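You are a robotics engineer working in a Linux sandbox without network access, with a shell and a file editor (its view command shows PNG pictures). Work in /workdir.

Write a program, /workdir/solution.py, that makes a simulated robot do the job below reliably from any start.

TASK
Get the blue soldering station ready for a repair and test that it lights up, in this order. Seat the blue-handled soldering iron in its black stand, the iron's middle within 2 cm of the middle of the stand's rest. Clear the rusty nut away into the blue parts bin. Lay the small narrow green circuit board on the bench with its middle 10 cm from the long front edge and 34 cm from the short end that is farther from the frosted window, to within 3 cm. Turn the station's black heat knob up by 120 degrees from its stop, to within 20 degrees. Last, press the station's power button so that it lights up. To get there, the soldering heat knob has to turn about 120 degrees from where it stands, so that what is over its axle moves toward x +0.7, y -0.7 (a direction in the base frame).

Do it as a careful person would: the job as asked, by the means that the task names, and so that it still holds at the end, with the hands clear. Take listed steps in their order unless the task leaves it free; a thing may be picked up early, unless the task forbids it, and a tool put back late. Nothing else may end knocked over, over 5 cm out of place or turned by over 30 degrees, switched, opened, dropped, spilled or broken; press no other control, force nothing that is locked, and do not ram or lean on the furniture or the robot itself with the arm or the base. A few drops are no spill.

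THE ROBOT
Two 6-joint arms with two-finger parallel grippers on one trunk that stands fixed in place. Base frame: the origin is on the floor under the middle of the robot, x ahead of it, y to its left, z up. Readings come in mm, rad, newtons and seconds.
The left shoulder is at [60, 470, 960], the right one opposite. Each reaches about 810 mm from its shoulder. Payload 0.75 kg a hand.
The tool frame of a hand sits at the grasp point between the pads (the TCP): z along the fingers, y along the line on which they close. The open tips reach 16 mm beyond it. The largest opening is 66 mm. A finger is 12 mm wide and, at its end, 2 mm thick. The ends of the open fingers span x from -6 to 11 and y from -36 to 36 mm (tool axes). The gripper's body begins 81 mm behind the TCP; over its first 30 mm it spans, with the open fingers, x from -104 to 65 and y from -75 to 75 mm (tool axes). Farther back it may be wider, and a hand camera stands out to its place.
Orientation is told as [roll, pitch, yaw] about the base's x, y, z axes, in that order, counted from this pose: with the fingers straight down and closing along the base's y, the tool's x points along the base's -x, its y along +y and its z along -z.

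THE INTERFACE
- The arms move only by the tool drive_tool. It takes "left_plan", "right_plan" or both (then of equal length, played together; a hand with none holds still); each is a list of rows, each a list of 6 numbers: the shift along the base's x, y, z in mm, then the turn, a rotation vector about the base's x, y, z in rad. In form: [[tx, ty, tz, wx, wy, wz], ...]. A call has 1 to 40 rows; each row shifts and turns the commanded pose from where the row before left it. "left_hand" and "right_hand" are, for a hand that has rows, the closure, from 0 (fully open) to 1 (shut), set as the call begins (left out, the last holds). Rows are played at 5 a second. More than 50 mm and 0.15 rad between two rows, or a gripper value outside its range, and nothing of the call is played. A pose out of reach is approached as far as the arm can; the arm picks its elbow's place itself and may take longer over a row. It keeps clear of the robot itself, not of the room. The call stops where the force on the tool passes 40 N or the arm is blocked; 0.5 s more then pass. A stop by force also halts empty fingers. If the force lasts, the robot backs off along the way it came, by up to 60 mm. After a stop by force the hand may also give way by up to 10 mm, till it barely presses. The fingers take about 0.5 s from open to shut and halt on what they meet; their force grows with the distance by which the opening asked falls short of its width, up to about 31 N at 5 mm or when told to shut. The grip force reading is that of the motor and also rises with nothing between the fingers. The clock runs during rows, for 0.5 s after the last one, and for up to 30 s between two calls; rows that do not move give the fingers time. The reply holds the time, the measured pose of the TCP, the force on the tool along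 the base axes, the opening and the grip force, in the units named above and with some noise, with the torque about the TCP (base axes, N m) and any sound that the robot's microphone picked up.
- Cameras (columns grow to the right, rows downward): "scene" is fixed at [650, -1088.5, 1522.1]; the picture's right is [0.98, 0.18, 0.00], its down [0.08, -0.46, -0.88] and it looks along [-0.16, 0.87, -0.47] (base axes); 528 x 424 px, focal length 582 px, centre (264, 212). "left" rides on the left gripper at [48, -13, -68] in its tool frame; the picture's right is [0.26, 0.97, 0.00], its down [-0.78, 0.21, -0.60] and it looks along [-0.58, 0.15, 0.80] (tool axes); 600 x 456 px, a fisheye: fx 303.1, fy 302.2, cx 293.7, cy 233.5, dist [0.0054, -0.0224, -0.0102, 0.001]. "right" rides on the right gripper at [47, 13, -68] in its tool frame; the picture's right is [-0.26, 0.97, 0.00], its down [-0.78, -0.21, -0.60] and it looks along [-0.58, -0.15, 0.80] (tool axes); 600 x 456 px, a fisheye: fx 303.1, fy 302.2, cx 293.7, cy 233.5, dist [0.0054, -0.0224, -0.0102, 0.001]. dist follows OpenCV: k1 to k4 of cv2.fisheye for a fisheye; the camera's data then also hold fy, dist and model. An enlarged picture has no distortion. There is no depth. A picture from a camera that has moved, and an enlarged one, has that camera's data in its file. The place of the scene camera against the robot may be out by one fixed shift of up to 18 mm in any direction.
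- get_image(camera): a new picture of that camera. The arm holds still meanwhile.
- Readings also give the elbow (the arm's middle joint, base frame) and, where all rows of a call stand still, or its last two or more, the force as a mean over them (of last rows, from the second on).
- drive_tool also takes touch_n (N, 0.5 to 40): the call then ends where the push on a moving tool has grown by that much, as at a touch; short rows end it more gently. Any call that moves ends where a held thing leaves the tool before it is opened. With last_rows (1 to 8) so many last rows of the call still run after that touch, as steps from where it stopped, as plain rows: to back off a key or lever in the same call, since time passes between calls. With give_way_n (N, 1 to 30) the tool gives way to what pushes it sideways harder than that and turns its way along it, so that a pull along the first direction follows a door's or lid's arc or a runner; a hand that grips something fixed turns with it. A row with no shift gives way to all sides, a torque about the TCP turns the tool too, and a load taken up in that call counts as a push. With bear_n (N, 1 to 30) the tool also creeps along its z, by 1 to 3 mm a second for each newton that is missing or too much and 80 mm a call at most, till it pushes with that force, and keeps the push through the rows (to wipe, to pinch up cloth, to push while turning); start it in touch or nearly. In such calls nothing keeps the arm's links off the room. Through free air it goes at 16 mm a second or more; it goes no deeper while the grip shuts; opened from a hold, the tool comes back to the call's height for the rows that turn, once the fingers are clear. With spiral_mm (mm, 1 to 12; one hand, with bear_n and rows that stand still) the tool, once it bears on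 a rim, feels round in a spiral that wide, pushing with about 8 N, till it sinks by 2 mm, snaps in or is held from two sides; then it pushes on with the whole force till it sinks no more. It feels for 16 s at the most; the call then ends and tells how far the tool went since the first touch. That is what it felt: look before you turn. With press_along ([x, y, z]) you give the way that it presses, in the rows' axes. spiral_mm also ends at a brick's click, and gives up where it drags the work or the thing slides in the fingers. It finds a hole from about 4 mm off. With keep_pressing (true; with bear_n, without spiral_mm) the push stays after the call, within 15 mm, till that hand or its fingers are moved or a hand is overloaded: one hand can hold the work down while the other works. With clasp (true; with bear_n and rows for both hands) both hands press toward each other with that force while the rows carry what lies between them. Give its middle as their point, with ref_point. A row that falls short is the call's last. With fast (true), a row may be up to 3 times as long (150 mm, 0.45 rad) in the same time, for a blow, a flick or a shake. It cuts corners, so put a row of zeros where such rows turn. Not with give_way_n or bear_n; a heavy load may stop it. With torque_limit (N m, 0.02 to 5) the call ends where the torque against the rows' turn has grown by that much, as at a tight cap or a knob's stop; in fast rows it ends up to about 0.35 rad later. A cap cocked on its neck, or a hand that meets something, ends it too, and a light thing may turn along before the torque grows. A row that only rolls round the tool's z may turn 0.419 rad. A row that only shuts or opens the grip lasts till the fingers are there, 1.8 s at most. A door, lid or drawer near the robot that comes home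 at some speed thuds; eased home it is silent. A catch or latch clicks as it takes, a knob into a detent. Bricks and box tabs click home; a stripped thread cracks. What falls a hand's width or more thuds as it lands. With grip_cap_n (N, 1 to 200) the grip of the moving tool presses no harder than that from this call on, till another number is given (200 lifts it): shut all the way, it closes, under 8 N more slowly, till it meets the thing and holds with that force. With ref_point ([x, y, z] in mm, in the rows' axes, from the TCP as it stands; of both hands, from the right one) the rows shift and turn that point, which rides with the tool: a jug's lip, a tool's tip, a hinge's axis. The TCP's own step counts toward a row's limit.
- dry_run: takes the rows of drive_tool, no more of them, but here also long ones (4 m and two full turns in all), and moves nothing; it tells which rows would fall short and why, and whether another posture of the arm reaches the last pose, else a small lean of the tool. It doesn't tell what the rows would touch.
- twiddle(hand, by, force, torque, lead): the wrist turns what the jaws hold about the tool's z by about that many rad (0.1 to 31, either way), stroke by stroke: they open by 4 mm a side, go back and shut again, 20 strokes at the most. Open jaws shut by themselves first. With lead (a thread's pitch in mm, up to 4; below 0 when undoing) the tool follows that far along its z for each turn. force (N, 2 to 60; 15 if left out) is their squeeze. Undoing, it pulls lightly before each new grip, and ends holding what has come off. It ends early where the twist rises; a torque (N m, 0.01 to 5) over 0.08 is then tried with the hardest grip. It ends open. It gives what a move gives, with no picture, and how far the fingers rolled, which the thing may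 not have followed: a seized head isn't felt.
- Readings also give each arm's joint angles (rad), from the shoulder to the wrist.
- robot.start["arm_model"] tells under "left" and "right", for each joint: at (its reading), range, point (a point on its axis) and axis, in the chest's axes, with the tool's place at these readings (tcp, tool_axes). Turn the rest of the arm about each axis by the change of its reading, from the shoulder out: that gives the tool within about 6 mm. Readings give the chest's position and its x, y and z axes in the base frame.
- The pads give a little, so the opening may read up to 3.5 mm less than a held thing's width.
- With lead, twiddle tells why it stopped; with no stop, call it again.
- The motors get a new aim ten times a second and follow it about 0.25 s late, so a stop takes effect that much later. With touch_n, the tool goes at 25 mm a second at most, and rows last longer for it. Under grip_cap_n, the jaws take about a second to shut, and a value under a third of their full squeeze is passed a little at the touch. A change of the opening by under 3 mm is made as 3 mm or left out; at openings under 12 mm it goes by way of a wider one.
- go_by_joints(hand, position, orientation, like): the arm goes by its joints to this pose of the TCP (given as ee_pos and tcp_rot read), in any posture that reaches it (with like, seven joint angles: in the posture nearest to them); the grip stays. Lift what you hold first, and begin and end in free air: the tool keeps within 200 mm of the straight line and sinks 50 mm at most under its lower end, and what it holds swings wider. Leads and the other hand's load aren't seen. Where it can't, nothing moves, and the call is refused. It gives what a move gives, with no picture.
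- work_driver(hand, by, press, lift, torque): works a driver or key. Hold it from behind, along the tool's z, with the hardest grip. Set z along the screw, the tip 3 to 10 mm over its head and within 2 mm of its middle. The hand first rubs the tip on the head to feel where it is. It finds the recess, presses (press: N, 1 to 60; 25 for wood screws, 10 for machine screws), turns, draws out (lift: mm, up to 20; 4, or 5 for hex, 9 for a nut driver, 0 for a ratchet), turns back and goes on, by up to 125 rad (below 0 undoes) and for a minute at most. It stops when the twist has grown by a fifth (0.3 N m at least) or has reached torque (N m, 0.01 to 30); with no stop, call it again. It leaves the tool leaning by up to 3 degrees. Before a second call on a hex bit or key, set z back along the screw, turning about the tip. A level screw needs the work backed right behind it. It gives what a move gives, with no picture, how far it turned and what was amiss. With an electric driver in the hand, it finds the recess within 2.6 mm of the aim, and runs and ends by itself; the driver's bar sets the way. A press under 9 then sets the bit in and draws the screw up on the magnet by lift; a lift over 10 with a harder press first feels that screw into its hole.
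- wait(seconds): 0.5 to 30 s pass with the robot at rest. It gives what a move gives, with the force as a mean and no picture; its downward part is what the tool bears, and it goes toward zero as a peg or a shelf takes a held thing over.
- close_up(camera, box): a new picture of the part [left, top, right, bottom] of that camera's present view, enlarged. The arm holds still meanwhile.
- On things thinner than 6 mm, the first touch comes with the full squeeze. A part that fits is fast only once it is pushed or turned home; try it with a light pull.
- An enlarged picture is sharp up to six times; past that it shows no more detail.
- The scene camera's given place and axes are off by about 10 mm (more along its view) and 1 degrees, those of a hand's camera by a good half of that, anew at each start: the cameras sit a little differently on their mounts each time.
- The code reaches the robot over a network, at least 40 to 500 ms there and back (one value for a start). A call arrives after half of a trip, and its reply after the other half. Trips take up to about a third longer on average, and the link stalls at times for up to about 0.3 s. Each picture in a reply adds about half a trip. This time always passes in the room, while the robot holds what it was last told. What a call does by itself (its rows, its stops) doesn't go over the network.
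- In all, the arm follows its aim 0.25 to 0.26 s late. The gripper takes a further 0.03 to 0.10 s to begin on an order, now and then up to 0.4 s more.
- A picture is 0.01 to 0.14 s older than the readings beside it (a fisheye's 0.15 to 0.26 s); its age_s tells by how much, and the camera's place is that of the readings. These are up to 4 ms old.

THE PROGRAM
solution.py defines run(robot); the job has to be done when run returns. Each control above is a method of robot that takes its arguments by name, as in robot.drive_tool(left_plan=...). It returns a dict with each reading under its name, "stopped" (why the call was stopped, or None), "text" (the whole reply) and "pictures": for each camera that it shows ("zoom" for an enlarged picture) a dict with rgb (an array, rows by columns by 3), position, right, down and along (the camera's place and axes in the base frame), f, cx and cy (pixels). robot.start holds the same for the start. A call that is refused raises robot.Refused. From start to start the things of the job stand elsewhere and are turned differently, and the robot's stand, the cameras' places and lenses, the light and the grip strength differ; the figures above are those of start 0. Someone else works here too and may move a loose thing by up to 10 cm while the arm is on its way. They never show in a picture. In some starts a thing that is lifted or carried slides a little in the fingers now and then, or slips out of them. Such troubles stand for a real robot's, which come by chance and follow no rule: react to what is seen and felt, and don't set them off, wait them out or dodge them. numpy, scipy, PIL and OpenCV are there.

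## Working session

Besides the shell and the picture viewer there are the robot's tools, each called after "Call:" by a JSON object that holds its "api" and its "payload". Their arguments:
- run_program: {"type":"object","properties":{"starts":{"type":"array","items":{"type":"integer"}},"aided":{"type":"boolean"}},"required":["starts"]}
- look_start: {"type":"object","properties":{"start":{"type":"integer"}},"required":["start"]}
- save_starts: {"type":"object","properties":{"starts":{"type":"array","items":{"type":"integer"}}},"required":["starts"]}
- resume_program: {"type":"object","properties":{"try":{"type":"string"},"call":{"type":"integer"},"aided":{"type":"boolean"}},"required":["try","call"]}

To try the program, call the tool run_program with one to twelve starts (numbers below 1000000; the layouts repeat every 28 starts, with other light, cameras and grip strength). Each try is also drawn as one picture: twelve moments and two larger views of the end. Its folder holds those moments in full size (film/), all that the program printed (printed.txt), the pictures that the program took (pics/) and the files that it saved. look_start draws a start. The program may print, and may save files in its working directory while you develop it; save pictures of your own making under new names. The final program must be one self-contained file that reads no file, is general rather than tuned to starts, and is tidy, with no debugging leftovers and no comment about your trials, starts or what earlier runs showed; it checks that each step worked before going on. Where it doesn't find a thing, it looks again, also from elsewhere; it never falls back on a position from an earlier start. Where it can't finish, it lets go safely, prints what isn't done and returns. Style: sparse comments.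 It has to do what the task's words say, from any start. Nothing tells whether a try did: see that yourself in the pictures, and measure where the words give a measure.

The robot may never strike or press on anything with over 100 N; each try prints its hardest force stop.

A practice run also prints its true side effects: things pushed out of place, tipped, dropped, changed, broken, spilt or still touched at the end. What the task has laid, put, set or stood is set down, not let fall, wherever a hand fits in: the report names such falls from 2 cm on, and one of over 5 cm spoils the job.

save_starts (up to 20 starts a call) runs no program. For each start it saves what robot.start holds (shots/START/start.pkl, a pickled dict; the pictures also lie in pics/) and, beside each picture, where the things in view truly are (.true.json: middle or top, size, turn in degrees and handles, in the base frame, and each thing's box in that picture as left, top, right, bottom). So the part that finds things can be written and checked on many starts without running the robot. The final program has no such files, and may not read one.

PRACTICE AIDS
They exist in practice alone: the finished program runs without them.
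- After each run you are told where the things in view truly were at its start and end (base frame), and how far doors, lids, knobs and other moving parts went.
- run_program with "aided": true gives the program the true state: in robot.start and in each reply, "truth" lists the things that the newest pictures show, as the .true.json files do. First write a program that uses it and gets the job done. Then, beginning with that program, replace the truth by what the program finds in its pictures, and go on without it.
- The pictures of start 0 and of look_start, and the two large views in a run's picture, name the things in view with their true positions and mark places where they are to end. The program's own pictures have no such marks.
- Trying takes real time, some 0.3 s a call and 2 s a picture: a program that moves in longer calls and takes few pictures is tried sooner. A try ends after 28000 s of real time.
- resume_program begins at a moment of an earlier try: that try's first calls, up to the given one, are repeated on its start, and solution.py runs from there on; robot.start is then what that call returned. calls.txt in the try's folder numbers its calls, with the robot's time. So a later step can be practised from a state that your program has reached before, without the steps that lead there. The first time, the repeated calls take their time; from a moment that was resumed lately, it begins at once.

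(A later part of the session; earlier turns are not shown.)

```bash
cd /workdir && cat src/f_job.py
```

```text
# ---------------------------------------------------------------- the job

# How the iron sits: its middle from the rest's, and its dip. The handle lies in the rear V, and the shaft in the
# front one or, where the lead weighs it down, the tail on the stand's foot.
LEVEL, LEANING = ((3, 0, 5), np.radians(6)), ((-6, 0, 14.5), np.radians(-19))
WIDTHS = {IRON: (13, 25), STAND: (0.3, 9), NUT: (8, 29), BOARD: (4.5, 23)}
BOARD_PLACE = (340, 100)
# Within this distance of the seated iron's tail, the lead is likely to come down on a thing.
EXPOSED = {NUT: 50, BOARD: 150}
KNOB, BUTTON = np.array([-16.4, -26, 0]), np.array([-4.8, 34, 0])
# The pointer's angle from straight up, clockwise, when the knob is at its stop.
STOP, HEAT = np.radians(-120), np.radians(120)


def lean(R):
    return (np.degrees(np.arccos(min(1, -R[2, 2]))) / 15) ** 2


def winds(arm, first, second):
    """Whether the wrist would take the long way round from one pose to the other, and so wind up the iron's lead."""
    return abs(nearest(arm.side, *first)[5] - nearest(arm.side, *second)[5]) > 3.6


def grip_ways(point, R, gaps, reach, floor):
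    """Ways to straddle a point: with the tips past it by a depth in reach, and by floor or more over the bench."""
    for extra, gap in gaps:
        drop = max(-(R[2] @ [x, y, 0]) for x in (-5, 5) for y in (-gap / 2 - 1, gap / 2 + 1))
        depth = min(reach[1], (point[2] - TOP - floor - drop) / -R[2, 2])
        if depth >= reach[0]:
            yield Way(extra + lean(R) + (reach[1] - depth) / 2, point - R @ [4.5, 0, 16 - depth], R, gap, -45 * R[:, 2])


class Job(Workplace):
    def __init__(self, robot):
        super().__init__(robot)
        self.nose, self.seat, self.seated, self.laid = None, LEVEL, None, False

    def poised(self, arm, way, askew=0.2):
        """Whether the arm is near the start of the way, and can reach its end."""
        shift, angle = span(arm.pose, way.at(1))
        return shift < 14 and angle < askew and all(arm.solve(*way.at(share)) is not None for share in (0, 0.5, 1))

    def pick(self, arm, shape, plan, dearest=np.inf):
        """Take a thing by a way that is cheap enough, looking at it afresh from just above; whether it is held."""
        if shape not in self.things:
            self.hunt(arm, shape)
        for attempt in range(8):
            planned = self.things[shape]
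            way = plan(planned)
            if way is None or way.cost > dearest:
                return False
            if abs(arm.gap - way.gap) > 3:
                arm.set_gap(way.gap)
            self.approach(arm, way)
            if not self.find(shape, [self.look(arm)]):
                self.hunt(arm, shape)
                if np.linalg.norm(self.things[shape].p - planned.p) > 10:
                    continue
                self.approach(arm, way)
                self.look(arm)
            thing = self.things[shape]
            way.follow(planned, thing)
            if thing.shape is not planned.shape or not self.poised(arm, way, 0.2 + 0.05 * attempt):
                continue
            self.straight(arm, way.at(0.4), within=2.5)
            self.straight(arm, way.at(0), step=5, within=4, tries=2)
            arm.set_gap(0)
            p, R = arm.pose
            if WIDTHS[shape][0] < arm.gap < WIDTHS[shape][1]:
                thing = self.on_edge(thing) if shape is BOARD and arm.gap < 8 else thing
                arm.load = Thing(thing.shape, (thing.p - p) @ R + [0, (p - way.p) @ R[:, 1], 0], R.T @ thing.R)
                return True
            self.withdraw(arm, way.gap)
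            self.hunt(arm, shape)
        return False

    def on_edge(self, board):
        """The board as it stands on its edge, with y out of the green face, which looks less red than the other."""
        board = Thing(BOARD_ON_EDGE, [*board.p[:2], TOP + BOARD_ON_EDGE.height], board.R)
        X = board.world(box(np.linspace(-35, 35, 15), (-4, 0, 4), (-5, 0, 5)))
        redness = sum(unit(view.p - board.p) * view.sample(view.red * view.seen, X).mean() for view in self.views[-8:])
        return Thing(BOARD_ON_EDGE, board.p, board.R @ rz(np.pi * (redness @ board.R[:, 1] > 0)))

    def let_go(self, arm, gap):
        if arm.load is not None:
            self.things[arm.load.shape.kind], arm.load = arm.load.held_by(*arm.pose), None
        arm.set_gap(gap)

    def draw_back(self, arm):
        p, R = arm.pose
        self.straight(arm, (p - 45 * R[:, 2], R))

    def withdraw(self, arm, gap):
        self.let_go(arm, gap)
        self.draw_back(arm)

    def overhang(self, thing):
        """The drawback of coming near the bench's edges."""
        inside = ((thing.world([thing.shape.middle, *thing.shape.corners]) - self.corner) @ self.axes)[:, :2]
        return 20 * max(0, 12 + thing.shape.footprint[2] - inside[0].min()) + max(0, -inside.min()) / 8

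    def slide(self, arm, drawback, lengths, yaws=(0,)):
        """Slide the gripped thing over the bench to the place with the least drawback, and let go of it."""
        (p, R), ways = arm.pose, []
        start = arm.load.held_by(p, R)
        for angle, length, yaw in itertools.product(degrees(0, 340, 20), lengths, yaws):
            moved = Thing(start.shape, start.p + rz(angle) @ [length, 0, 0], rz(yaw) @ start.R)
            end = moved.p + rz(yaw) @ (p - start.p)
            cost = drawback(moved) + self.overhang(moved) + length / 10 + 10 * abs(yaw)
            ways.append(Way(cost, end, rz(yaw) @ R, 30, 0.7 * (p - end), (0, 0, -0.7 * yaw)))
        if way := self.best_way(arm, ways):
            self.straight(arm, way.at(0), step=6, within=4, tries=2)
        self.withdraw(arm, arm.gap + 18)

    def lower(self, arm, way):
        """Go down the way till the load rests."""
        self.straight(arm, way.at(0.45), within=2.5)
        self.straight(arm, way.at(-0.035), step=4, within=3, tries=2)

    def set_down(self, arm, drawback=lambda thing: 0):
        """Put the load on the free spot nearby that has the least drawback; whether it got there without slipping out."""
        if self.lost(arm):
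            self.let_go(arm, OPEN)
            return False
        (p, R), shape, ways = arm.pose, arm.load.shape, []
        start = arm.load.held_by(p, R)
        # A board on its edge is set down leaning, so that it comes to lie with its green face up.
        tilt, gap = (turn(start.R[:, 0], 0.6), 24) if shape is BOARD_ON_EDGE else (np.eye(3), 36)
        for along, deep, yaw in itertools.product(range(35, 420, 25), range(35, 260, 25), (0, -0.5, 0.5)):
            swing = rz(yaw) @ tilt
            moved = Thing(shape, self.spot(along, deep, shape.height), swing @ start.R)
            cost = drawback(moved) + self.overhang(moved) + np.linalg.norm(moved.p - start.p) / 25 + 4 * abs(yaw)
            ways.append(Way(cost, moved.p + swing @ (p - start.p), swing @ R, gap, 30 * UP))
        ways = [way for way in ways if not winds(arm, (p, R), way.at(0))]
        way = self.best_way(arm, ways) or Way(0, p + (TOP + shape.height - start.p[2]) * UP, R, gap, 30 * UP)
        self.approach(arm, way)
        if held := not self.lost(arm):
            self.locate(arm, arm.view(arm.snap()))
            self.lower(arm, way)
        self.withdraw(arm, way.gap)
        return held

    def stays(self, shape, view):
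        """Whether a thing shows just where it is known to be."""
        thing = fit(self.things[shape], [view])
        return thing.quality > 0.85 and thing.seen > 0.1 and np.linalg.norm(thing.p - self.things[shape].p) < 13

    def carry(self, arm, target, plan):
        """Bring the load over its place, or else be rid of it. Where the hand hides the target, it looks from beside it."""
        with contextlib.suppress(Trouble):
            for _ in range(8):
                load, way = arm.load, plan(arm.load)
                if way is None:
                    break
                self.approach(arm, way)
                if self.lost(arm):
                    break
                view = self.look(arm)
                way.allow_for(load, arm.load)
                if target is STAND or target and not self.stays(target, view):
                    planned = self.things[target]
                    self.hunt(arm, target)
                    target = target if np.linalg.norm(self.things[target].p - planned.p) > 30 else None
                elif self.poised(arm, way):
                    return way
        self.set_down(arm)
        return None

    def lying(self, stand):
        """The stand's axes, turned to the way that the iron is to point."""
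        return stand.R @ rz(np.pi * (stand.R[:, 0] @ self.nose < 0))

    def cramp(self, stand):
        """By how much a seated iron and the start of its lead lack room beside the bin and before the station."""
        X = stand.p + np.outer(np.linspace(-105, 115, 23), self.lying(stand)[:, 0])
        room = [distance_to(self.things[STATION], X, [((-20, -65, -26), (150, 65, 69))])]
        room += [distance_to(self.things[BIN], X, [BIN.bounds])] if BIN in self.things else []
        return max(0, 45 - np.min(room))

    def strayed(self, stand):
        return max(np.linalg.norm(stand.world(X) - self.home.world(X)) for X in (0 * UP, STAND.middle))

    def stand_way(self, stand):
        ways = []
        for plate, flip, pitch, roll in itertools.product((-29, 26), (-1, 1), degrees(-40, 40, 8), degrees(-30, 30, 6)):
            R = stand.R @ ry(roll) @ rz(flip * np.pi / 2) @ ry(pitch) @ DOWN
            for way in grip_ways(stand.world([plate, 0, -5]), R, ((0, 26),), (6, 10), 11):
                way.cost += 12 * abs(roll) + (plate < 0)
                ways.append(way)
        return self.best_way(self.right, ways, skip=(STAND,))

    def seat_way(self, load):
        """How to lower an iron that lies so in the hand onto the rest; if it comes in askew, it swings between the pads."""
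        arm, stand, ways = self.right, self.things[STAND], []
        lying, (middle, dip), in_hand = self.lying(stand), self.seat, load is arm.load
        for roll, miss in itertools.product(degrees(-60, 60, 10), degrees(-24, 24, 8) if in_hand else [0]):
            R = lying @ ry(dip + miss) @ rx(roll) @ load.R.T
            way = Way(lean(R) + 200 * miss**2, stand.p + lying @ middle - R @ load.p, R, 36, 45 * UP)
            if -R[2, 2] > 0.7 and not (in_hand and winds(arm, arm.pose, way.at(0))):
                ways.append(way)
        held, arm.load = arm.load, load
        way = self.best_way(arm, ways, rests_on=(STAND,))
        arm.load = held
        return way

    def iron_way(self, iron):
        ways, seats = [], [np.inf]
        for flip, pitch, along in itertools.product((0, np.pi), degrees(-36, 36, 12), (-10, -3, -17)):
            rel = ry(pitch) @ rz(flip) @ DOWN
            seat = self.seat_way(Thing(IRON, [4.5, 0, 7] - along * rel[0], rel.T))
            for roll in degrees(-40, 40, 5) if seat else ():
                for way in grip_ways(iron.world([along, 0, 0]), iron.R @ rx(roll) @ rel, ((0, 50), (1, 42), (2.5, 35)), (4, 10), -1):
                    way.cost += seat.cost + abs(along + 10) / 10 + 60 * winds(self.right, way.at(0), seat.at(0))
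                    ways.append(way)
            seats += [seat.cost] if seat else []
        for way in ways:
            way.cost -= min(seats)
        return self.best_way(self.right, ways, skip=(IRON,))

    def drag_way(self, iron):
        """Any grip of the handle, even a shallow one with a finger on the bench."""
        ways = []
        for flip, pitch, roll, along in itertools.product((0, np.pi), degrees(-36, 36, 12), degrees(-48, 48, 4), (-10, -35, -60, -80)):
            R = iron.R @ rx(roll) @ ry(pitch) @ rz(flip) @ DOWN
            for way in grip_ways(iron.world([along, 0, 0]), R, ((0, 36), (2, 30)), (4, 10), -5):
                way.cost += 10 * abs(roll) + abs(along + 35) / 15
                ways.append(way)
        return self.best_way(self.right, ways, skip=(IRON,))

    def awkward(self, arm, thing):
        """The drawback of a place that is far from the arm's shoulder, near other things or near the board's place."""
        room = [distance_to(other, thing.p) for shape, other in self.things.items() if shape is not thing.shape.kind]
        room.append(np.linalg.norm(thing.p - self.spot(*BOARD_PLACE)) - 40)
        return max(0, np.hypot(*(thing.p - SHOULDER[arm.side])[:2]) - 610) / 2.5 + max(0, 60 - min(room)) / 2

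    def from_tail(self, thing, reach=150):
        """How far a thing lies from under the seated iron's tail and the start of its lead."""
        stand = self.things[STAND]
        X = stand.p + np.outer(np.linspace(-reach, -40, 12), self.lying(stand)[:, 0])
        return distance_to(thing, X * [1, 1, 0] + thing.p[2] * UP).min()

    def snared(self, arm):
        """Whether lifting the gripped thing would take the lead along."""
        thing = arm.load.held_by(*arm.pose)
        caught = arm.gap > 24 and self.near_lead(thing) < 10 if thing.shape.kind is NUT else self.near_lead(thing) < -1.5
        return caught or self.snare(*arm.pose, arm.gap + 10) > 0.5

    def stow(self, arm):
        """Put the gripped nut or board where its taker gets at it freely; whether it got there.

        From under the lead it is drawn out along the bench."""
        taker, arrived = self.left if arm.load.shape.kind is NUT else self.right, True

        def drawback(thing):
            cost = self.awkward(taker, thing) + max(0, 30 - self.near_lead(thing)) + max(0, 60 - self.from_tail(thing))
            if self.seated is None:
                cost += max(0, EXPOSED[thing.shape.kind] + 20 - self.from_tail(thing)) / 4
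            if self.seated is None and taker is self.right:
                # The slack of the lead will go toward the bench's near end.
                cost += max(0, 260 - (thing.p - self.corner) @ self.axes[:, 0]) / 8
            return cost

        def strain_on_lead(thing):
            end, port = p + thing.p - start.p, self.things[STATION].p
            return self.shove(p, end) + caught * max(0, np.linalg.norm(end - port) - np.linalg.norm(p - port))

        if self.snared(arm):
            (p, R), start = arm.pose, arm.load.held_by(*arm.pose)
            caught = self.snare(p, R, arm.gap + 10)
            self.slide(arm, lambda thing: (drawback(thing) + strain_on_lead(thing)) / 2, (30, 45) if caught > 0.5 else (30, 45, 65))
        else:
            self.draw_back(arm)
            arrived = self.set_down(arm, drawback)
        self.review()
        return arrived

    def nut_taker(self, favour):
        """The arm that gets at the nut best, with that much favour for the left one, and its plan."""
        left, right = (getattr(self.nut_way(arm, self.things[NUT]), "cost", np.inf) for arm in (self.left, self.right))
        arm = self.left if left - favour < right else self.right
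        return arm, functools.partial(self.nut_way, arm)

    def move_aside(self, shape, dearest=np.inf):
        """Stow the nut or the board if it is cheap enough to grip, and again if it slips out on the way."""
< truncated lines 287-363 >
... 11 or tipped > 1 else 15) + 0.4 * tipped:
                self.seated = offset
                return
            tipped += offset < 40
        raise Trouble("the iron does not stay in its stand")

    def free_lead(self):
        """Hold the iron high, so that its lead comes off whatever it has caught on."""
        with contextlib.suppress(Trouble):
            self.travel(self.right, self.vantage(self.right, self.spot(220, 110), bearing(-self.right.pose[1][:, 0]), 220))

    def uncover_board(self):
        """This may stir the lead and with it the iron, so it comes before the nut goes into the bin."""
        for _ in range(3):
            if self.near_lead(self.things[BOARD]) < 0:
                self.move_aside(BOARD)

    def nut_way(self, arm, nut):
        """The hand is located by the bench's grain, so its camera had best look inward."""
        ways, flats, inward = [], np.arange(nut.shape.sides) * 2 * np.pi / nut.shape.sides, unit(self.spot(300, 150) - nut.p)
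        for flat, skew, pitch, roll in itertools.product(flats, degrees(-15, 15, 15), degrees(-40, 40, 8), degrees(-16, 16, 8)):
            R = nut.R @ rz(flat + skew) @ rx(roll) @ ry(pitch) @ DOWN
            for way in grip_ways(nut.p, R, ((0, 46), (1, 39), (2.5, 33)), (2, 8), -2):
                way.cost += abs(skew) * 6 + abs(roll) * 8 + 1 + R[:, 0] @ inward
                ways.append(way)
        return self.best_way(arm, ways, skip=(NUT,))

    def bin_way(self, load):
        """The hand just fits into the bin with its rail along it, if it leans outward and swings in on the way down."""
        arm, bin_, ways = self.left, self.things[BIN], []
        across = bin_.R[:, 1] * np.sign(bin_.R[:, 1] @ (bin_.p - SHOULDER[arm.side]))
        along = np.cross(UP, across)
        lowest = np.concatenate([load.world(load.shape.corners), box((0, 9.5), (-17, 17), (16, 16))])
        for tilt, roll, (drop, dear) in itertools.product(degrees(0, 42, 6), degrees(-10, 10, 10), ((0, 0), (11, 4), (20, 45))):
            R = rz(bearing(across)) @ rx(roll) @ hand_rot(0, tilt)
            high = TOP + 4 + drop - (lowest @ R[2]).min()
            for out, aside, (swing, drift) in itertools.product(np.arange(-4, 51, 9), (-20, 0, 20), ((0, 0), (0.12, 0), (0.24, 0), (0.24, 15))):
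                p = bin_.p + out * across + aside * along - R @ load.p
                cost = lean(R) / 2 + abs(aside) / 40 + swing + dear
                ways.append(Way(cost, np.array([*p[:2], high]), R, 32, (150 - drop) * UP + drift * across, -swing * along))
        return self.best_way(arm, ways, floor=BIN)

    def shows_nut(self, view):
        """Whether a small dark lump that is not blue lies on the bin's floor."""
        X = self.things[BIN].world(np.dstack(np.meshgrid(np.arange(-112, 113), np.arange(-72, 73), [-53])))
        seen, blueness = view.sample(view.seen, X), view.sample(view.blue - view.red, X)
        if seen.sum() < 1500 or np.median(blueness[seen]) < 0.5:
            return False
        lumps = morph(seen & (blueness < 0.55 * np.median(blueness[seen])), cv2.MORPH_OPEN, 9)
        _, label, sizes, _ = cv2.connectedComponentsWithStats(lumps.astype(np.uint8))
        return any(area > 120 and max(width, height) < 60 and np.median(view.sample(view.light, X[label == k])) < -0.7
                   for k, (_, _, width, height, area) in enumerate(sizes))

    def drop_nut(self, arm):
        """Release the held nut on the bin's floor; whether it is then seen there."""
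        way, binned = self.carry(arm, BIN, self.bin_way), False
        if way:
            for share in (0.75, 0.45, 0.15):
                self.straight(arm, way.at(share), step=10, within=3)
            self.straight(arm, way.at(0), step=5, within=3, tries=2)
            self.let_go(arm, way.gap)
            for share in (0.15, 0.45, 0.75, 1):
                self.straight(arm, way.at(share), step=10, within=4)
                binned = binned or self.shows_nut(arm.view(arm.snap()))
        for swing in (60, -60):
            if not binned:
                arm.set_gap(OPEN)
                self.travel(arm, self.vantage(arm, self.things[BIN].p + 30 * self.axes[:, 0], self.heading(swing), 210))
                binned = self.shows_nut(self.look(arm))
        return binned

    def bin_nut(self):
        baffled = None
        for attempt in range(8):
            arm, plan = self.nut_taker({None: 22 + 5 * attempt, self.left: -100, self.right: 100}[baffled])
            baffled = None if self.pick(arm, NUT, plan) else arm
            if baffled:
                continue
            if arm is self.right or attempt < 4 and self.snared(arm):
                self.stow(arm)
                continue
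            self.draw_back(arm)
            seen = self.drop_nut(arm)
            if not seen:
                self.review()
            if seen or distance_to(self.things[BIN], self.things[NUT].p, [BIN.bounds]) < 0:
                self.loose.remove(NUT)
                del self.things[NUT]
                return
        raise Trouble("the nut does not get into the bin")

    def board_way(self, board):
        arm, ways = self.right, []
        for flip, pitch in itertools.product((0, np.pi), degrees(-42, 42, 7)):
            rel = rz(flip) @ ry(pitch) @ DOWN
            lays = [arm.solve(self.spot(*BOARD_PLACE, 10), rz(yaw) @ rel) for yaw in degrees(0, 330, 30)]
            lay = min([strain(q) for q in lays if q is not None], default=60)
            for along, roll in itertools.product((0, -12, 12, -24, 24), degrees(-12, 12, 6)):
                for way in grip_ways(board.world([along, 0, 2.5]), board.R @ rx(roll) @ rel, ((0, 44), (1, 37), (2.5, 31)), (3, 8), -2):
                    way.cost += lay + abs(along) / 10 + abs(roll) * 20
                    ways.append(way)
        return self.best_way(arm, ways, skip=(BOARD,))

    def lay_way(self, load):
        arm, ways = self.right, []
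        for yaw, du, dv in itertools.product(degrees(0, 345, 15), (0, -12, 12), (0, -12, 12)):
            R = rz(yaw) @ load.R.T
            p = self.spot(BOARD_PLACE[0] + du, BOARD_PLACE[1] + dv, BOARD.height)
            cost = np.hypot(du, dv) / 2 + np.linalg.norm(rotvec(R @ arm.pose[1].T)) + max(0, 20 - self.near_lead(Thing(BOARD, p, rz(yaw))))
            ways.append(Way(cost, p - R @ load.p, R, 34, 30 * UP))
        return self.best_way(arm, ways)

    def lay_board(self):
        arm, self.laid = self.right, False
        for attempt in range(7):
            if not self.pick(arm, BOARD, self.board_way):
                break
            if attempt < 3 and self.snared(arm) or arm.load.shape is BOARD_ON_EDGE:
                self.stow(arm)
                continue
            self.draw_back(arm)
            if way := self.carry(arm, None, self.lay_way):
                self.lower(arm, way)
                self.withdraw(arm, way.gap)
            self.review()
            if way and self.board_offset() < 21:
                self.laid = True
                return
        raise Trouble("the circuit board does not get to its place")

    def panel_pose(self, point, rise, side, roll=0.0):
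        """The hand with the middle of its tips at a point of the station, coming from above by rise."""
        station = self.things[STATION]
        R = station.R @ rx(roll) @ rz(side) @ hand_rot(0, np.pi / 2 - rise)
        return station.world(point) - R @ [4.5, 0, 16], R

    def knob_pose(self, rise, roll):
        return self.panel_pose([-3.5 - 5 * np.sin(rise), KNOB[1], 0] + rx(roll) @ [0, 0, -1.5], rise, 0, roll)

    def stroke_way(self, wanted):
        """The rise and the first and last roll of the longest free stroke, up to the wanted turn."""
        arm, best, rolls = self.right, None, degrees(-60, 60, 2.5)
        for rise in degrees(21, 60, 3):
            poses = [self.knob_pose(rise, roll) for roll in rolls]
            path = [arm.solve(*pose) for pose in poses]
            cost = np.full(len(rolls), np.inf)
            for k, q in enumerate(path):
                if q is not None and arm.solve(poses[k][0] - 45 * poses[k][1][:, 2], poses[k][1]) is not None:
                    cost[k] = strain(q) + self.crowding(arm, [q], 34, skip=(STATION,))
            for a, b in itertools.combinations(range(len(rolls)), 2):
                swept = min(rolls[b] - rolls[a], abs(wanted))
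                total = cost[a:b + 1].max() + 3 * abs(wanted) / swept
                if total < (best[0] if best else 60):
                    best = total, rise, *(rolls[a], rolls[a] + swept)[::int(np.sign(wanted))]
        if best is None:
            raise Trouble("the knob cannot be reached")
        way = Way(best[0], *self.knob_pose(*best[1:3]), 34, None)
        way.back, way.stroke = -45 * way.R[:, 2], best[1:]
        return way

    def face_panel(self, arm, way):
        """Go to the start of the way and measure the panel from there. Returns the view, or None if the panel does not fit it."""
        self.approach(arm, way)
        view, station = self.look(arm), self.things[STATION]
        moves = [[*axis, 0, 0, 0] for axis in station.R.T] + [[0, 0, 0, 0, 0, 0.01]]
        panel = fit(Thing(PANEL, station.p, station.R), [view], moves, 4.0)
        if panel.quality > 0.5 and abs(panel.p[2] - TOP - PANEL.height) < 6:
            self.things[STATION] = Thing(STATION, panel.p, panel.R)
            return view
        self.find(STATION, self.look_round(arm, station.world([-70, 0, 0]), (-20, 10)))
        return None

    def pointer(self, view):
        """The angle of the knob's white line from straight up, clockwise; None if it does not show."""
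        angles, radii = degrees(-180, 179, 1), np.arange(3, 9, 0.75)
        rays = np.stack([0 * angles, -np.sin(angles), np.cos(angles)], -1)
        px = view.pixel(self.things[STATION].world(KNOB + radii[:, None, None] * rays)).astype(np.float32)
        line = cv2.remap(view.light, px, None, cv2.INTER_LINEAR).mean(0)
        line = np.convolve(np.tile(line - np.median(line), 3), np.ones(21) / 21, "same")[len(angles):-len(angles)]
        return angles[line.argmax()] if line.max() > 0.4 else None

    def glimpse_way(self, rise, side):
        p, R = self.panel_pose(KNOB, rise, side)
        return self.best_way(self.right, [Way(back / 20, p - back * R[:, 2], R, 34, -5 * R[:, 2]) for back in (30, 50, 70)])

    def read_knob(self, arm, way):
        """The pointer's angle, seen from the start of the way or, where the lead hangs before it, from elsewhere."""
        others = itertools.starmap(self.glimpse_way, ((0.5, 0), (1.1, 0), (0.7, 0.35), (0.7, -0.35)))
        for way in itertools.chain([way], (other for other in others if other and other.cost < 25)):
            view = self.face_panel(arm, way)
            if view and (angle := self.pointer(view)) is not None:
                return angle
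        return None

    def turn_knob(self):
        arm, wanted = self.right, HEAT
        arm.set_gap(34)
        for _ in range(14):
            angle = self.read_knob(arm, self.stroke_way(wanted))
            wanted = wanted if angle is None else STOP + HEAT - angle
            if abs(wanted) < np.radians(6):
                return
            way = self.stroke_way(wanted)
            if not self.poised(arm, way):
                if not self.face_panel(arm, way):
                    continue
                way = self.stroke_way(wanted)
            rise, first, last = way.stroke
            self.straight(arm, way.at(0.5), within=2.5)
            self.straight(arm, way.at(0), step=5, within=2.5, tries=2)
            arm.set_gap(0)
            if 14 < arm.gap < 25:
                rolls = np.linspace(first, last, 2 + int(abs(last - first) / 0.05))[1:]
                arm.follow([nearest(arm.side, *self.knob_pose(rise, roll)) for roll in rolls])
                wanted -= 0.8 * (last - first)
            self.withdraw(arm, 34)
        raise Trouble("the heat knob does not get to its mark")

    def press_way(self):
        arm, ways = self.right, []
        for rise, side, roll in itertools.product(degrees(24, 48, 3), degrees(-20, 20, 10), degrees(-30, 30, 15)):
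            p, R = self.panel_pose(BUTTON + [-5 * np.sin(rise), 0, 0] + rx(roll) @ [0, 0, -4], rise, side, roll)
            pushed = arm.solve(p + 10 * self.things[STATION].R[:, 0], R)
            if pushed is not None:
                ways.append(Way(4 * rise + 6 * abs(side) + abs(roll) + 2 * strain(pushed), p, R, 0, -45 * R[:, 2]))
        way = self.best_way(arm, ways, skip=(STATION,))
        if way is None:
            raise Trouble("the power button cannot be reached")
        return way

    def lit(self, view):
        """Whether red digits glow in the display."""
        X = self.things[STATION].world(box([0], *(np.linspace(low + 3, high - 3, 40) for low, high in DISPLAY)))
        glowing = view.sample((view.red > 0.1) & (view.light > -1) & view.seen, X)
        return glowing.sum() > 0.1 * view.sample(view.seen, X).sum() + 10

    def switch_on(self):
        arm = self.right
        for _ in range(8):
            arm.set_gap(50)
            view = self.face_panel(arm, self.press_way())
            if view is None:
                continue
            if self.lit(view):
                return
            way, inward = self.press_way(), self.things[STATION].R[:, 0]
            arm.set_gap(0)
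            self.straight(arm, (way.p - 10 * inward, way.R), within=2)
            clicks = arm.clicks
            # The station slides easily, so the push creeps on only till the button clicks.
            for push in np.arange(-5, 6, 1.5):
                self.straight(arm, (way.p + push * inward, way.R), step=2, within=3.5 if push < -2 else np.inf, tries=2)
                if arm.clicks > clicks:
                    break
            self.straight(arm, (way.p - 15 * inward, way.R))
        raise Trouble("the station does not light up")

    def clear_off(self):
        """Set down whatever the hand still holds, and take the hand away."""
        if self.working.load is not None:
            with contextlib.suppress(Trouble):
                self.set_down(self.working)
        if self.corner is not None:
            self.park(self.working)


def run(robot):
    job = Job(robot)
    steps = [("iron in its stand", [job.survey, job.wake_left, job.make_room, job.seat_iron]),
             ("nut in the bin", [job.uncover_board, job.bin_nut, job.review]),
             ("circuit board in its place", [job.lay_board]),
             ("heat knob turned up", [job.turn_knob, job.review]),
             ("station switched on", [job.switch_on, job.review])]
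    try:
        while steps:
            for action in steps[0][1]:
                action()
            steps.pop(0)
    except Exception as trouble:
        print(f"Stopped: {trouble}. Not done: {', '.join(name for name, _ in steps)}.")
    try:
        job.clear_off()
    except Exception as trouble:
        print(f"The hand is not clear: {trouble}.")
```

```bash
cd /workdir && sed -n 283,366p src/f_job.py; tail -30 solution.py
```

```text
        return arm, functools.partial(self.nut_way, arm)

    def move_aside(self, shape, dearest=np.inf):
        """Stow the nut or the board if it is cheap enough to grip, and again if it slips out on the way."""
        for limit in (dearest, np.inf, np.inf):
            arm, plan = self.nut_taker(0) if shape is NUT else (self.right, self.board_way)
            if not self.pick(arm, shape, plan, limit) or self.stow(arm):
                return

    def look_round(self, arm, point, swings):
        self.views = []
        for swing in swings:
            facing = self.heading((90 if arm is self.right else 0) + swing)
            self.travel(arm, self.vantage(arm, point + rz(facing) @ [0, -2 * swing, 0], facing))
            self.look(arm)
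        return self.views

    def iron_offset(self):
        """How far the iron's middle is from that of the rest."""
        self.scan()
        self.make_sure(STAND, IRON)
        return np.linalg.norm(self.things[IRON].p - self.things[STAND].p)

    def board_offset(self):
        self.make_sure(BOARD)
        board = self.things[BOARD]
        return np.inf if board.shape is BOARD_ON_EDGE else np.linalg.norm((board.p - self.spot(*BOARD_PLACE))[:2])

    def review(self):
        """Look over the bench, and put the iron and the board back if they have left their places."""
        limit = np.inf if self.seated is None else max(19.3, self.seated + 3)
        if self.iron_offset() > limit and self.iron_offset() > limit:
            self.seat_iron()
        if self.laid and self.board_offset() > 27:
            self.lay_board()

    def make_room(self):
        arm = self.right
        self.scan(keep=True)
        self.make_sure(*self.loose)
        # Pointing away from the station and the way it lies, the iron bends its lead least.
        self.nose = self.axes @ [1, -0.8, 0]
        self.nose = self.lying(self.things[STAND])[:, 0]
        self.home = self.things[STAND]
        if np.linalg.norm(self.home.p - 120 * self.nose - self.things[STATION].world([-10, 0, 0])) < 65:
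            # Its lead would hang over the controls.
            self.nose = -self.nose
        if self.cramp(self.home) > 27 and self.pick(arm, STAND, self.stand_way):
            self.slide(arm, lambda stand: self.cramp(stand) + 10 * max(0, self.strayed(stand) - 34), (16, 25, 33), degrees(-18, 18, 6))
            self.review()
        for shape in (BOARD, NUT):
            thing = self.things[shape]
            hemmed_in = max(0, 60 - distance_to(self.things[BIN], thing.p))
            if self.from_tail(thing, 115) < 12:
                self.move_aside(shape)
            elif self.from_tail(thing) < EXPOSED[shape] + hemmed_in and (shape is NUT or self.near_lead(thing) > 5):
                self.move_aside(shape, 22)

    def seat_iron(self):
        arm, tipped = self.right, 0
        for attempt in range(11):
            self.seat = LEANING if tipped in (2, 4, 6) else LEVEL
            may_drag = attempt < 2 and np.linalg.norm(self.things[IRON].p - self.things[STAND].p) > 100
            if not self.pick(arm, IRON, self.iron_way, 40 if may_drag else np.inf):
                if not self.pick(arm, IRON, self.drag_way):
                    break
                self.slide(arm, lambda iron: self.awkward(arm, iron), (40, 70, 100))
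                self.iron_offset()
                continue
            snared, self.lead = self.snare(*arm.pose, arm.gap + 10) > 0.5, None
            if tipped % 2 and not snared:
                self.free_lead()
            if way := self.carry(arm, STAND, self.seat_way):
                self.lower(arm, way)
                if self.seat is LEVEL:
                    # With its flange against the front V, the iron's weight is well ahead of the rear one.
                    push = (11 if self.strayed(self.things[STAND]) < 38 else 6) * self.lying(self.things[STAND])[:, 0]
                    self.straight(arm, (way.at(-0.035)[0] + push, way.R), step=2)
                self.withdraw(arm, way.gap)
            offset = self.iron_offset()
            if way and offset < (17 if self.things[IRON].p[2] - self.things[STAND].p[2] < 11 or tipped > 1 else 15) + 0.4 * tipped:
                self.seated = offset
                return
            tipped += offset < 40
    p=_P[0]=_Proxy(robot); t=_time.time()
    try: _run(p)
    except Exception: _say(_tb.format_exc())
    _say('calls',len(p.log),'real',round(_time.time()-t),'cpu',round(_time.process_time()))
    _pk.dump(p.log,open('log.pkl','wb'))
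_hook(Job,'shows_nut',lambda r,b,s,*a:_say(_n(),'shows_nut',r))
for _name in ('make_room','seat_iron','bin_nut','lay_board','turn_knob','switch_on','review','slide','hunt','set_down','move_aside','free_lead','stow','scan','uncover_board'):
    _hook(Job if hasattr(Job,_name) else Workplace,_name,lambda *a,**k:None,lambda *a,_name=_name,**k:_say(_n(),'#####',_name,*[NAMES[x] for x in a if isinstance(x,Shape)]))
_hook(Job,'snared',lambda r,b,s,arm:_say(_n(),'snared',r,'near %.0f gate %.1f'%(s.near_lead(arm.load.held_by(*arm.pose)),s.snare(*arm.pose,arm.gap+10))))
_hook(Job,'stays',lambda r,b,s,*a:_say(_n(),'stays',r))
def _say(*a):
    with open('trace.txt','a') as f: print(*a,file=f)

# ===== practice harness: take over from a resumed try and only lay the board
def _run(robot):
    pics={}
    for c in ('left','right'): o=robot.get_image(camera=c); pics[c]=o['pictures'][c]
    st=dict(robot.wait(seconds=0.5)); st['pictures']=pics; robot.start=st
    robot.drive_tool(right_plan=[[0]*6]*4,right_hand=0.0); st.update({k:v for k,v in robot.wait(seconds=0.5).items() if k!='pictures'})
    job=Job(robot); job.loose=[BIN,STAND]; job.survey()
    T={t['name']:t for t in job.robot.get_image(camera='scene')['truth']}
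    for shape,name in ((IRON,'soldering iron'),(BOARD,'green circuit board')):
        job.things[shape]=Thing(shape,T[name]['centre'],rz(np.radians(T[name]['yaw'])))
    job.things[BOARD].p[2]=903.5; job.things[BOARD].p[:2]+=10
    job.home=job.things[STAND]; job.nose=job.things[IRON].R[:,0]; job.loose=[BIN,STAND,IRON,BOARD]
    if T.get('rusty nut',{'centre':[0,0,999]})['centre'][2]<908: job.things[NUT]=Thing(NUT,T['rusty nut']['centre'],np.eye(3)); job.loose.append(NUT)
    job.seated=15.0; job.scan()
    try: job.lay_board()
    except Trouble as e: _say('Stopped',e)
    job.clear_off()
```

Call:
{"api": "resume_program", "payload": {"try": "036_start1120", "call": 311, "aided": true}}

```text
start 1120: the program ran to its end; ended at 1056 s after 112 calls; force stops 0; side effects: none; picture: runs/041_start1120/film.png
truly, at the start (base frame, mm): soldering iron middle [568.0, -285.0, 911.0], turned -44.0 degrees; iron stand top [514.0, -97.0, 931.0], turned -107.0 degrees; rusty nut middle [449.0, -9.0, 906.0], turned 21.0 degrees; salvage bin middle [628.0, 146.0, 962.0], turned 123.0 degrees; green circuit board middle [405.0, -1.0, 903.0], turned 45.0 degrees; soldering heat knob middle [706.0, -108.0, 926.0], turned to 0.0 degrees (shut 0.0, open 240.0); soldering station power button middle [668.0, -62.0, 926.0], slid to -0.0 (shut 0.0, open 2.0); soldering iron lead middle [527.0, -86.0, 910.0]; soldering iron stand middle [542.0, -105.0, 924.0], turned -107.0 degrees
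truly, at the end (base frame, mm): soldering iron middle [532.0, -92.0, 939.0], turned -13.0 degrees; iron stand top [525.0, -93.0, 931.0], turned -109.0 degrees; salvage bin middle [628.0, 146.0, 963.0], turned 123.0 degrees; green circuit board middle [608.0, -259.0, 903.0], turned 30.0 degrees; soldering heat knob middle [706.0, -108.0, 926.0], turned to 0.0 degrees (shut 0.0, open 240.0); soldering station power button middle [668.0, -62.0, 926.0], slid to -0.0 (shut 0.0, open 2.0); soldering iron stand middle [553.0, -103.0, 924.0], turned -109.0 degrees
truly, parts that move: soldering heat knob turns from 0 (shut) to 240 (open) degrees: 0 at the start, 0 to 0 on the way, 0 at the end; soldering station power button slides from 0 (shut) to 2 (open) mm: -0 at the start, -0 to -0 on the way, -0 at the end; left test bench drawer slides from 0 (shut) to 415 (open) mm: 0 at the start, 0 to 0 on the way, 0 at the end
```

```bash
cd /workdir && cat runs/041_start1120/trace.txt | cut -c1-200 | tail -70; cat runs/041_start1120/printed.txt | tail
```

```text
74 TRUTH ldering iron [532.0, -92.0, 939.0] -13.0 [922.0, 956.0] iron stand [525.0, -93.0, 931.0] -109.0  ircuit board [453.0, -180.0, 903.0] 44.0 [900.0, 907.0]
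74 locate right True jump [0.5 2.  0.2] [-0.1 -0.2 -0.1]
75   move right 13 calls 1 at [ 294. -116. 1102.] err [1.3 0.8 1.8] F [13. 18. 10.] gap 66.1 
76 TRUTH ldering iron [532.0, -92.0, 939.0] -13.0 [922.0, 956.0] iron stand [525.0, -93.0, 931.0] -109.0  ircuit board [453.0, -180.0, 903.0] 44.0 [900.0, 907.0]
76 locate right True jump [ 0.9 -0.5 -1.8] [-0.2 -0.   0. ]
77   move right 9 calls 1 at [ 399. -108. 1098.] err [0.9 0.6 0.3] F [-12. -13.  -9.] gap 66.1 
78 TRUTH ldering iron [532.0, -92.0, 939.0] -13.0 [922.0, 956.0] iron stand [525.0, -93.0, 931.0] -109.0  ircuit board [453.0, -180.0, 903.0] 44.0 [900.0, 907.0]
78 locate right True jump [-0.1  0.8  1.6] [0.1 0.2 0. ]
79   move right 10 calls 1 at [ 474. -191. 1147.] err [0.5 0.4 1.4] F [11.  7.  5.] gap 66.1 
80 TRUTH ldering iron [532.0, -92.0, 939.0] -13.0 [922.0, 956.0] iron stand [525.0, -93.0, 931.0] -109.0  ircuit board [453.0, -180.0, 903.0] 44.0 [900.0, 907.0]
80 locate right True jump [-1.5  1.   0.4] [-0.   0.2  0. ]
81   move right 22 calls 1 at [ 496. -137. 1094.] err [ 1.4 -0.9  0.4] F [-1. -2.  4.] gap 66.1 
82 TRUTH ldering iron [532.0, -92.0, 939.0] -13.0 [922.0, 956.0] iron stand [525.0, -93.0, 931.0] -109.0  ircuit board [453.0, -180.0, 903.0] 44.0 [900.0, 907.0]
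82 locate right True jump [ 0.8 -2.6 -0.3] [ 0.2 -0.7  0. ]
83   move right 12 calls 1 at [ 385.  -24. 1096.] err [ 2.2 -0.9  1.2] F [-14. -22. -14.] gap 66.1 
84 TRUTH ldering iron [532.0, -92.0, 939.0] -13.0 [922.0, 956.0] iron stand [525.0, -93.0, 931.0] -109.0  ircuit board [453.0, -180.0, 903.0] 44.0 [900.0, 907.0]
84 locate right True jump [ 0.3 -0.3 -1.3] [-0.3 -0.1 -0.1]
84 find bin True [ 70.8 402.   62. ] yaw 78 q 0.96 seen 1.00 moved [ 1.  -0.2  0. ]
84 find stand True [164.2 158.4  31. ] yaw 28 q 0.86 seen 0.59 moved [-0.3 -0.4  0. ]
84 find iron True [170. 164.  40.] yaw 31 q 0.91 seen 1.00 moved [0. 0. 0.]
84 find circuit board True [175.4  47.3   3.5] yaw -91 q 0.92 seen 1.00 moved [-5.5 -2.  -8.8]
84 iron_offset [7.7 2.2 9. ] strayed 1 ('q 0.91', 'dir', array([10. ,  0.5,  0. ]))
84 board_way cost 1.2 gap 44 z [ 0.   1.2 -9.9] x [-0.1 -9.9 -1.2]
85   gap 44 -> 44.1 0.1
86   move right 15 calls 1 at [ 450. -180.  961.] err [1.1 0.8 1.5] F [17. 12.  1.] gap 44.1 
87 TRUTH ldering iron [532.0, -92.0, 939.0] -13.0 [922.0, 956.0] iron stand [525.0, -93.0, 931.0] -109.0  ircuit board [453.0, -180.0, 903.0] 44.0 [900.0, 907.0]
87 locate right True jump [0.3 0.3 2. ] [ 0.4  0.4 -0.3]
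87 find circuit board True [174.9  47.3   3.5] yaw -91 q 0.91 seen 1.00 moved [-0.5  0.   0. ]
89   move right 4 calls 2 at [ 452. -179.  933.] err [ 0.9 -0.3 -0.4] F [16. 12.  0.] gap 44.1 
90   move right 4 calls 1 at [ 452. -177.  917.] err [-0.1 -0.   2. ] F [ 0. -1.  9.] gap 43.8 
91   gap 0 -> 18.9 25.8
91 snared False near 86 gate 0.0
92   move right 6 calls 1 at [ 448. -180.  961.] err [ 1.  -0.8 -0.3] F [-1.  1. -9.] gap 18.9 
92 lay_way cost 1.8 gap 34 z [ 0.3  1.2 -9.9] x [-2.5 -9.6 -1.3]
93   move right 13 calls 1 at [ 608. -257.  948.] err [1.1 0.1 1.3] F [-31. -12.  -8.] gap 18.9 
94 TRUTH ldering iron [532.0, -92.0, 939.0] -13.0 [922.0, 956.0] iron stand [525.0, -93.0, 931.0] -109.0  ircuit board [610.0, -257.0, 936.0] 30.0 [932.0, 939.0]
94 locate right True jump [1.  1.3 1.5] [ 0.2 -0.1  0.1]
94 load circuit board was [ 5.8 -0.  12.8] now [ 5.8 -0.  12.8] turn [0. 0. 0.] q 0.00 KEPT
95   move right 3 calls 1 at [ 608. -257.  930.] err [ 1.  -0.4 -0.7] F [35. 12.  3.] gap 18.9 
96   move right 4 calls 1 at [ 608. -257.  917.] err [1.2 0.  1.7] F [33. 12.  3.] gap 18.9 
97   gap 34 -> 33.9 0.0
98   move right 6 calls 1 at [ 604. -259.  963.] err [0.5 0.  0.1] F [ 7.  3. -7.] gap 33.9 
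98 ##### review
98 ##### scan
99   gap 66.0 -> 65.8 0.2
100   move right 24 calls 1 at [ 415. -238. 1101.] err [-0.5  0.8  1. ] F [19. 11.  8.] gap 65.8 
101 TRUTH ldering iron [532.0, -92.0, 939.0] -13.0 [922.0, 956.0] iron stand [525.0, -93.0, 931.0] -109.0  ircuit board [608.0, -259.0, 903.0] 30.0 [900.0, 907.0]
101 locate right True jump [-1.1 -0.1 -2.9] [-0.3 -0.1 -0. ]
102   move right 12 calls 1 at [ 293. -115. 1104.] err [-0.4  1.4  4. ] F [2. 1. 2.] gap 65.8 
103 TRUTH ldering iron [532.0, -92.0, 939.0] -13.0 [922.0, 956.0] iron stand [525.0, -93.0, 931.0] -109.0  ircuit board [608.0, -259.0, 903.0] 30.0 [900.0, 907.0]
103 locate right True jump [ 0.9 -0.5 -1.8] [-0.2  0.  -0. ]
104   move right 9 calls 1 at [ 398. -108. 1099.] err [ 0.4 -0.1  0.9] F [-3. -3.  1.] gap 65.8 
105 TRUTH ldering iron [532.0, -92.0, 939.0] -13.0 [922.0, 956.0] iron stand [525.0, -93.0, 931.0] -109.0  ircuit board [608.0, -259.0, 903.0] 30.0 [900.0, 907.0]
105 locate right True jump [-0.   0.8  1.6] [0.1 0.2 0. ]
106   move right 10 calls 1 at [ 474. -191. 1147.] err [1.2 0.2 0.8] F [23. 15. 16.] gap 65.8 
107 TRUTH ldering iron [532.0, -92.0, 939.0] -13.0 [922.0, 956.0] iron stand [525.0, -93.0, 931.0] -109.0  ircuit board [608.0, -259.0, 903.0] 30.0 [900.0, 907.0]
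107 locate right True jump [-1.5  1.   0.8] [-0.1  0.1  0.1]
108   move right 22 calls 1 at [ 495. -135. 1091.] err [ 0.3  0.3 -2.9] F [-12. -11.  -4.] gap 65.8 
109 TRUTH ldering iron [532.0, -92.0, 939.0] -13.0 [922.0, 956.0] iron stand [525.0, -93.0, 931.0] -109.0  ircuit board [608.0, -259.0, 903.0] 30.0 [900.0, 907.0]
109 locate right True jump [ 0.9 -2.5 -0.2] [ 0.2 -0.7  0.1]
110   move right 12 calls 1 at [ 384.  -23. 1095.] err [1.1 0.9 0.3] F [-5. -6. -1.] gap 65.8 
111 TRUTH ldering iron [532.0, -92.0, 939.0] -13.0 [922.0, 956.0] iron stand [525.0, -93.0, 931.0] -109.0  ircuit board [608.0, -259.0, 903.0] 30.0 [900.0, 907.0]
111 locate right True jump [ 0.4 -0.4 -1.6] [-0.3 -0.1 -0.1]
111 find bin True [ 70.3 402.1  62. ] yaw 77 q 0.96 seen 1.00 moved [-0.5  0.1  0. ]
111 find stand True [165.6 159.1  31. ] yaw 28 q 0.87 seen 0.60 moved [1.3 0.7 0. ]
111 find iron True [170.  164.   39.6] yaw 31 q 0.92 seen 1.00 moved [ 0.   0.  -0.5]
111 find circuit board True [340.8 100.9   3.5] yaw -105 q 0.89 seen 1.00 moved [ 0.   0.  -0.6]
111 iron_offset [6.2 2.2 8.5] strayed 1 ('q 0.92', 'dir', array([10. ,  0.5, -0.1]))
112   move right 25 calls 1 at [ 352. -421. 1146.] err [2.  2.5 1. ] F [13.  4.  8.] gap 65.8 
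calls 113 real 305 cpu 35
```

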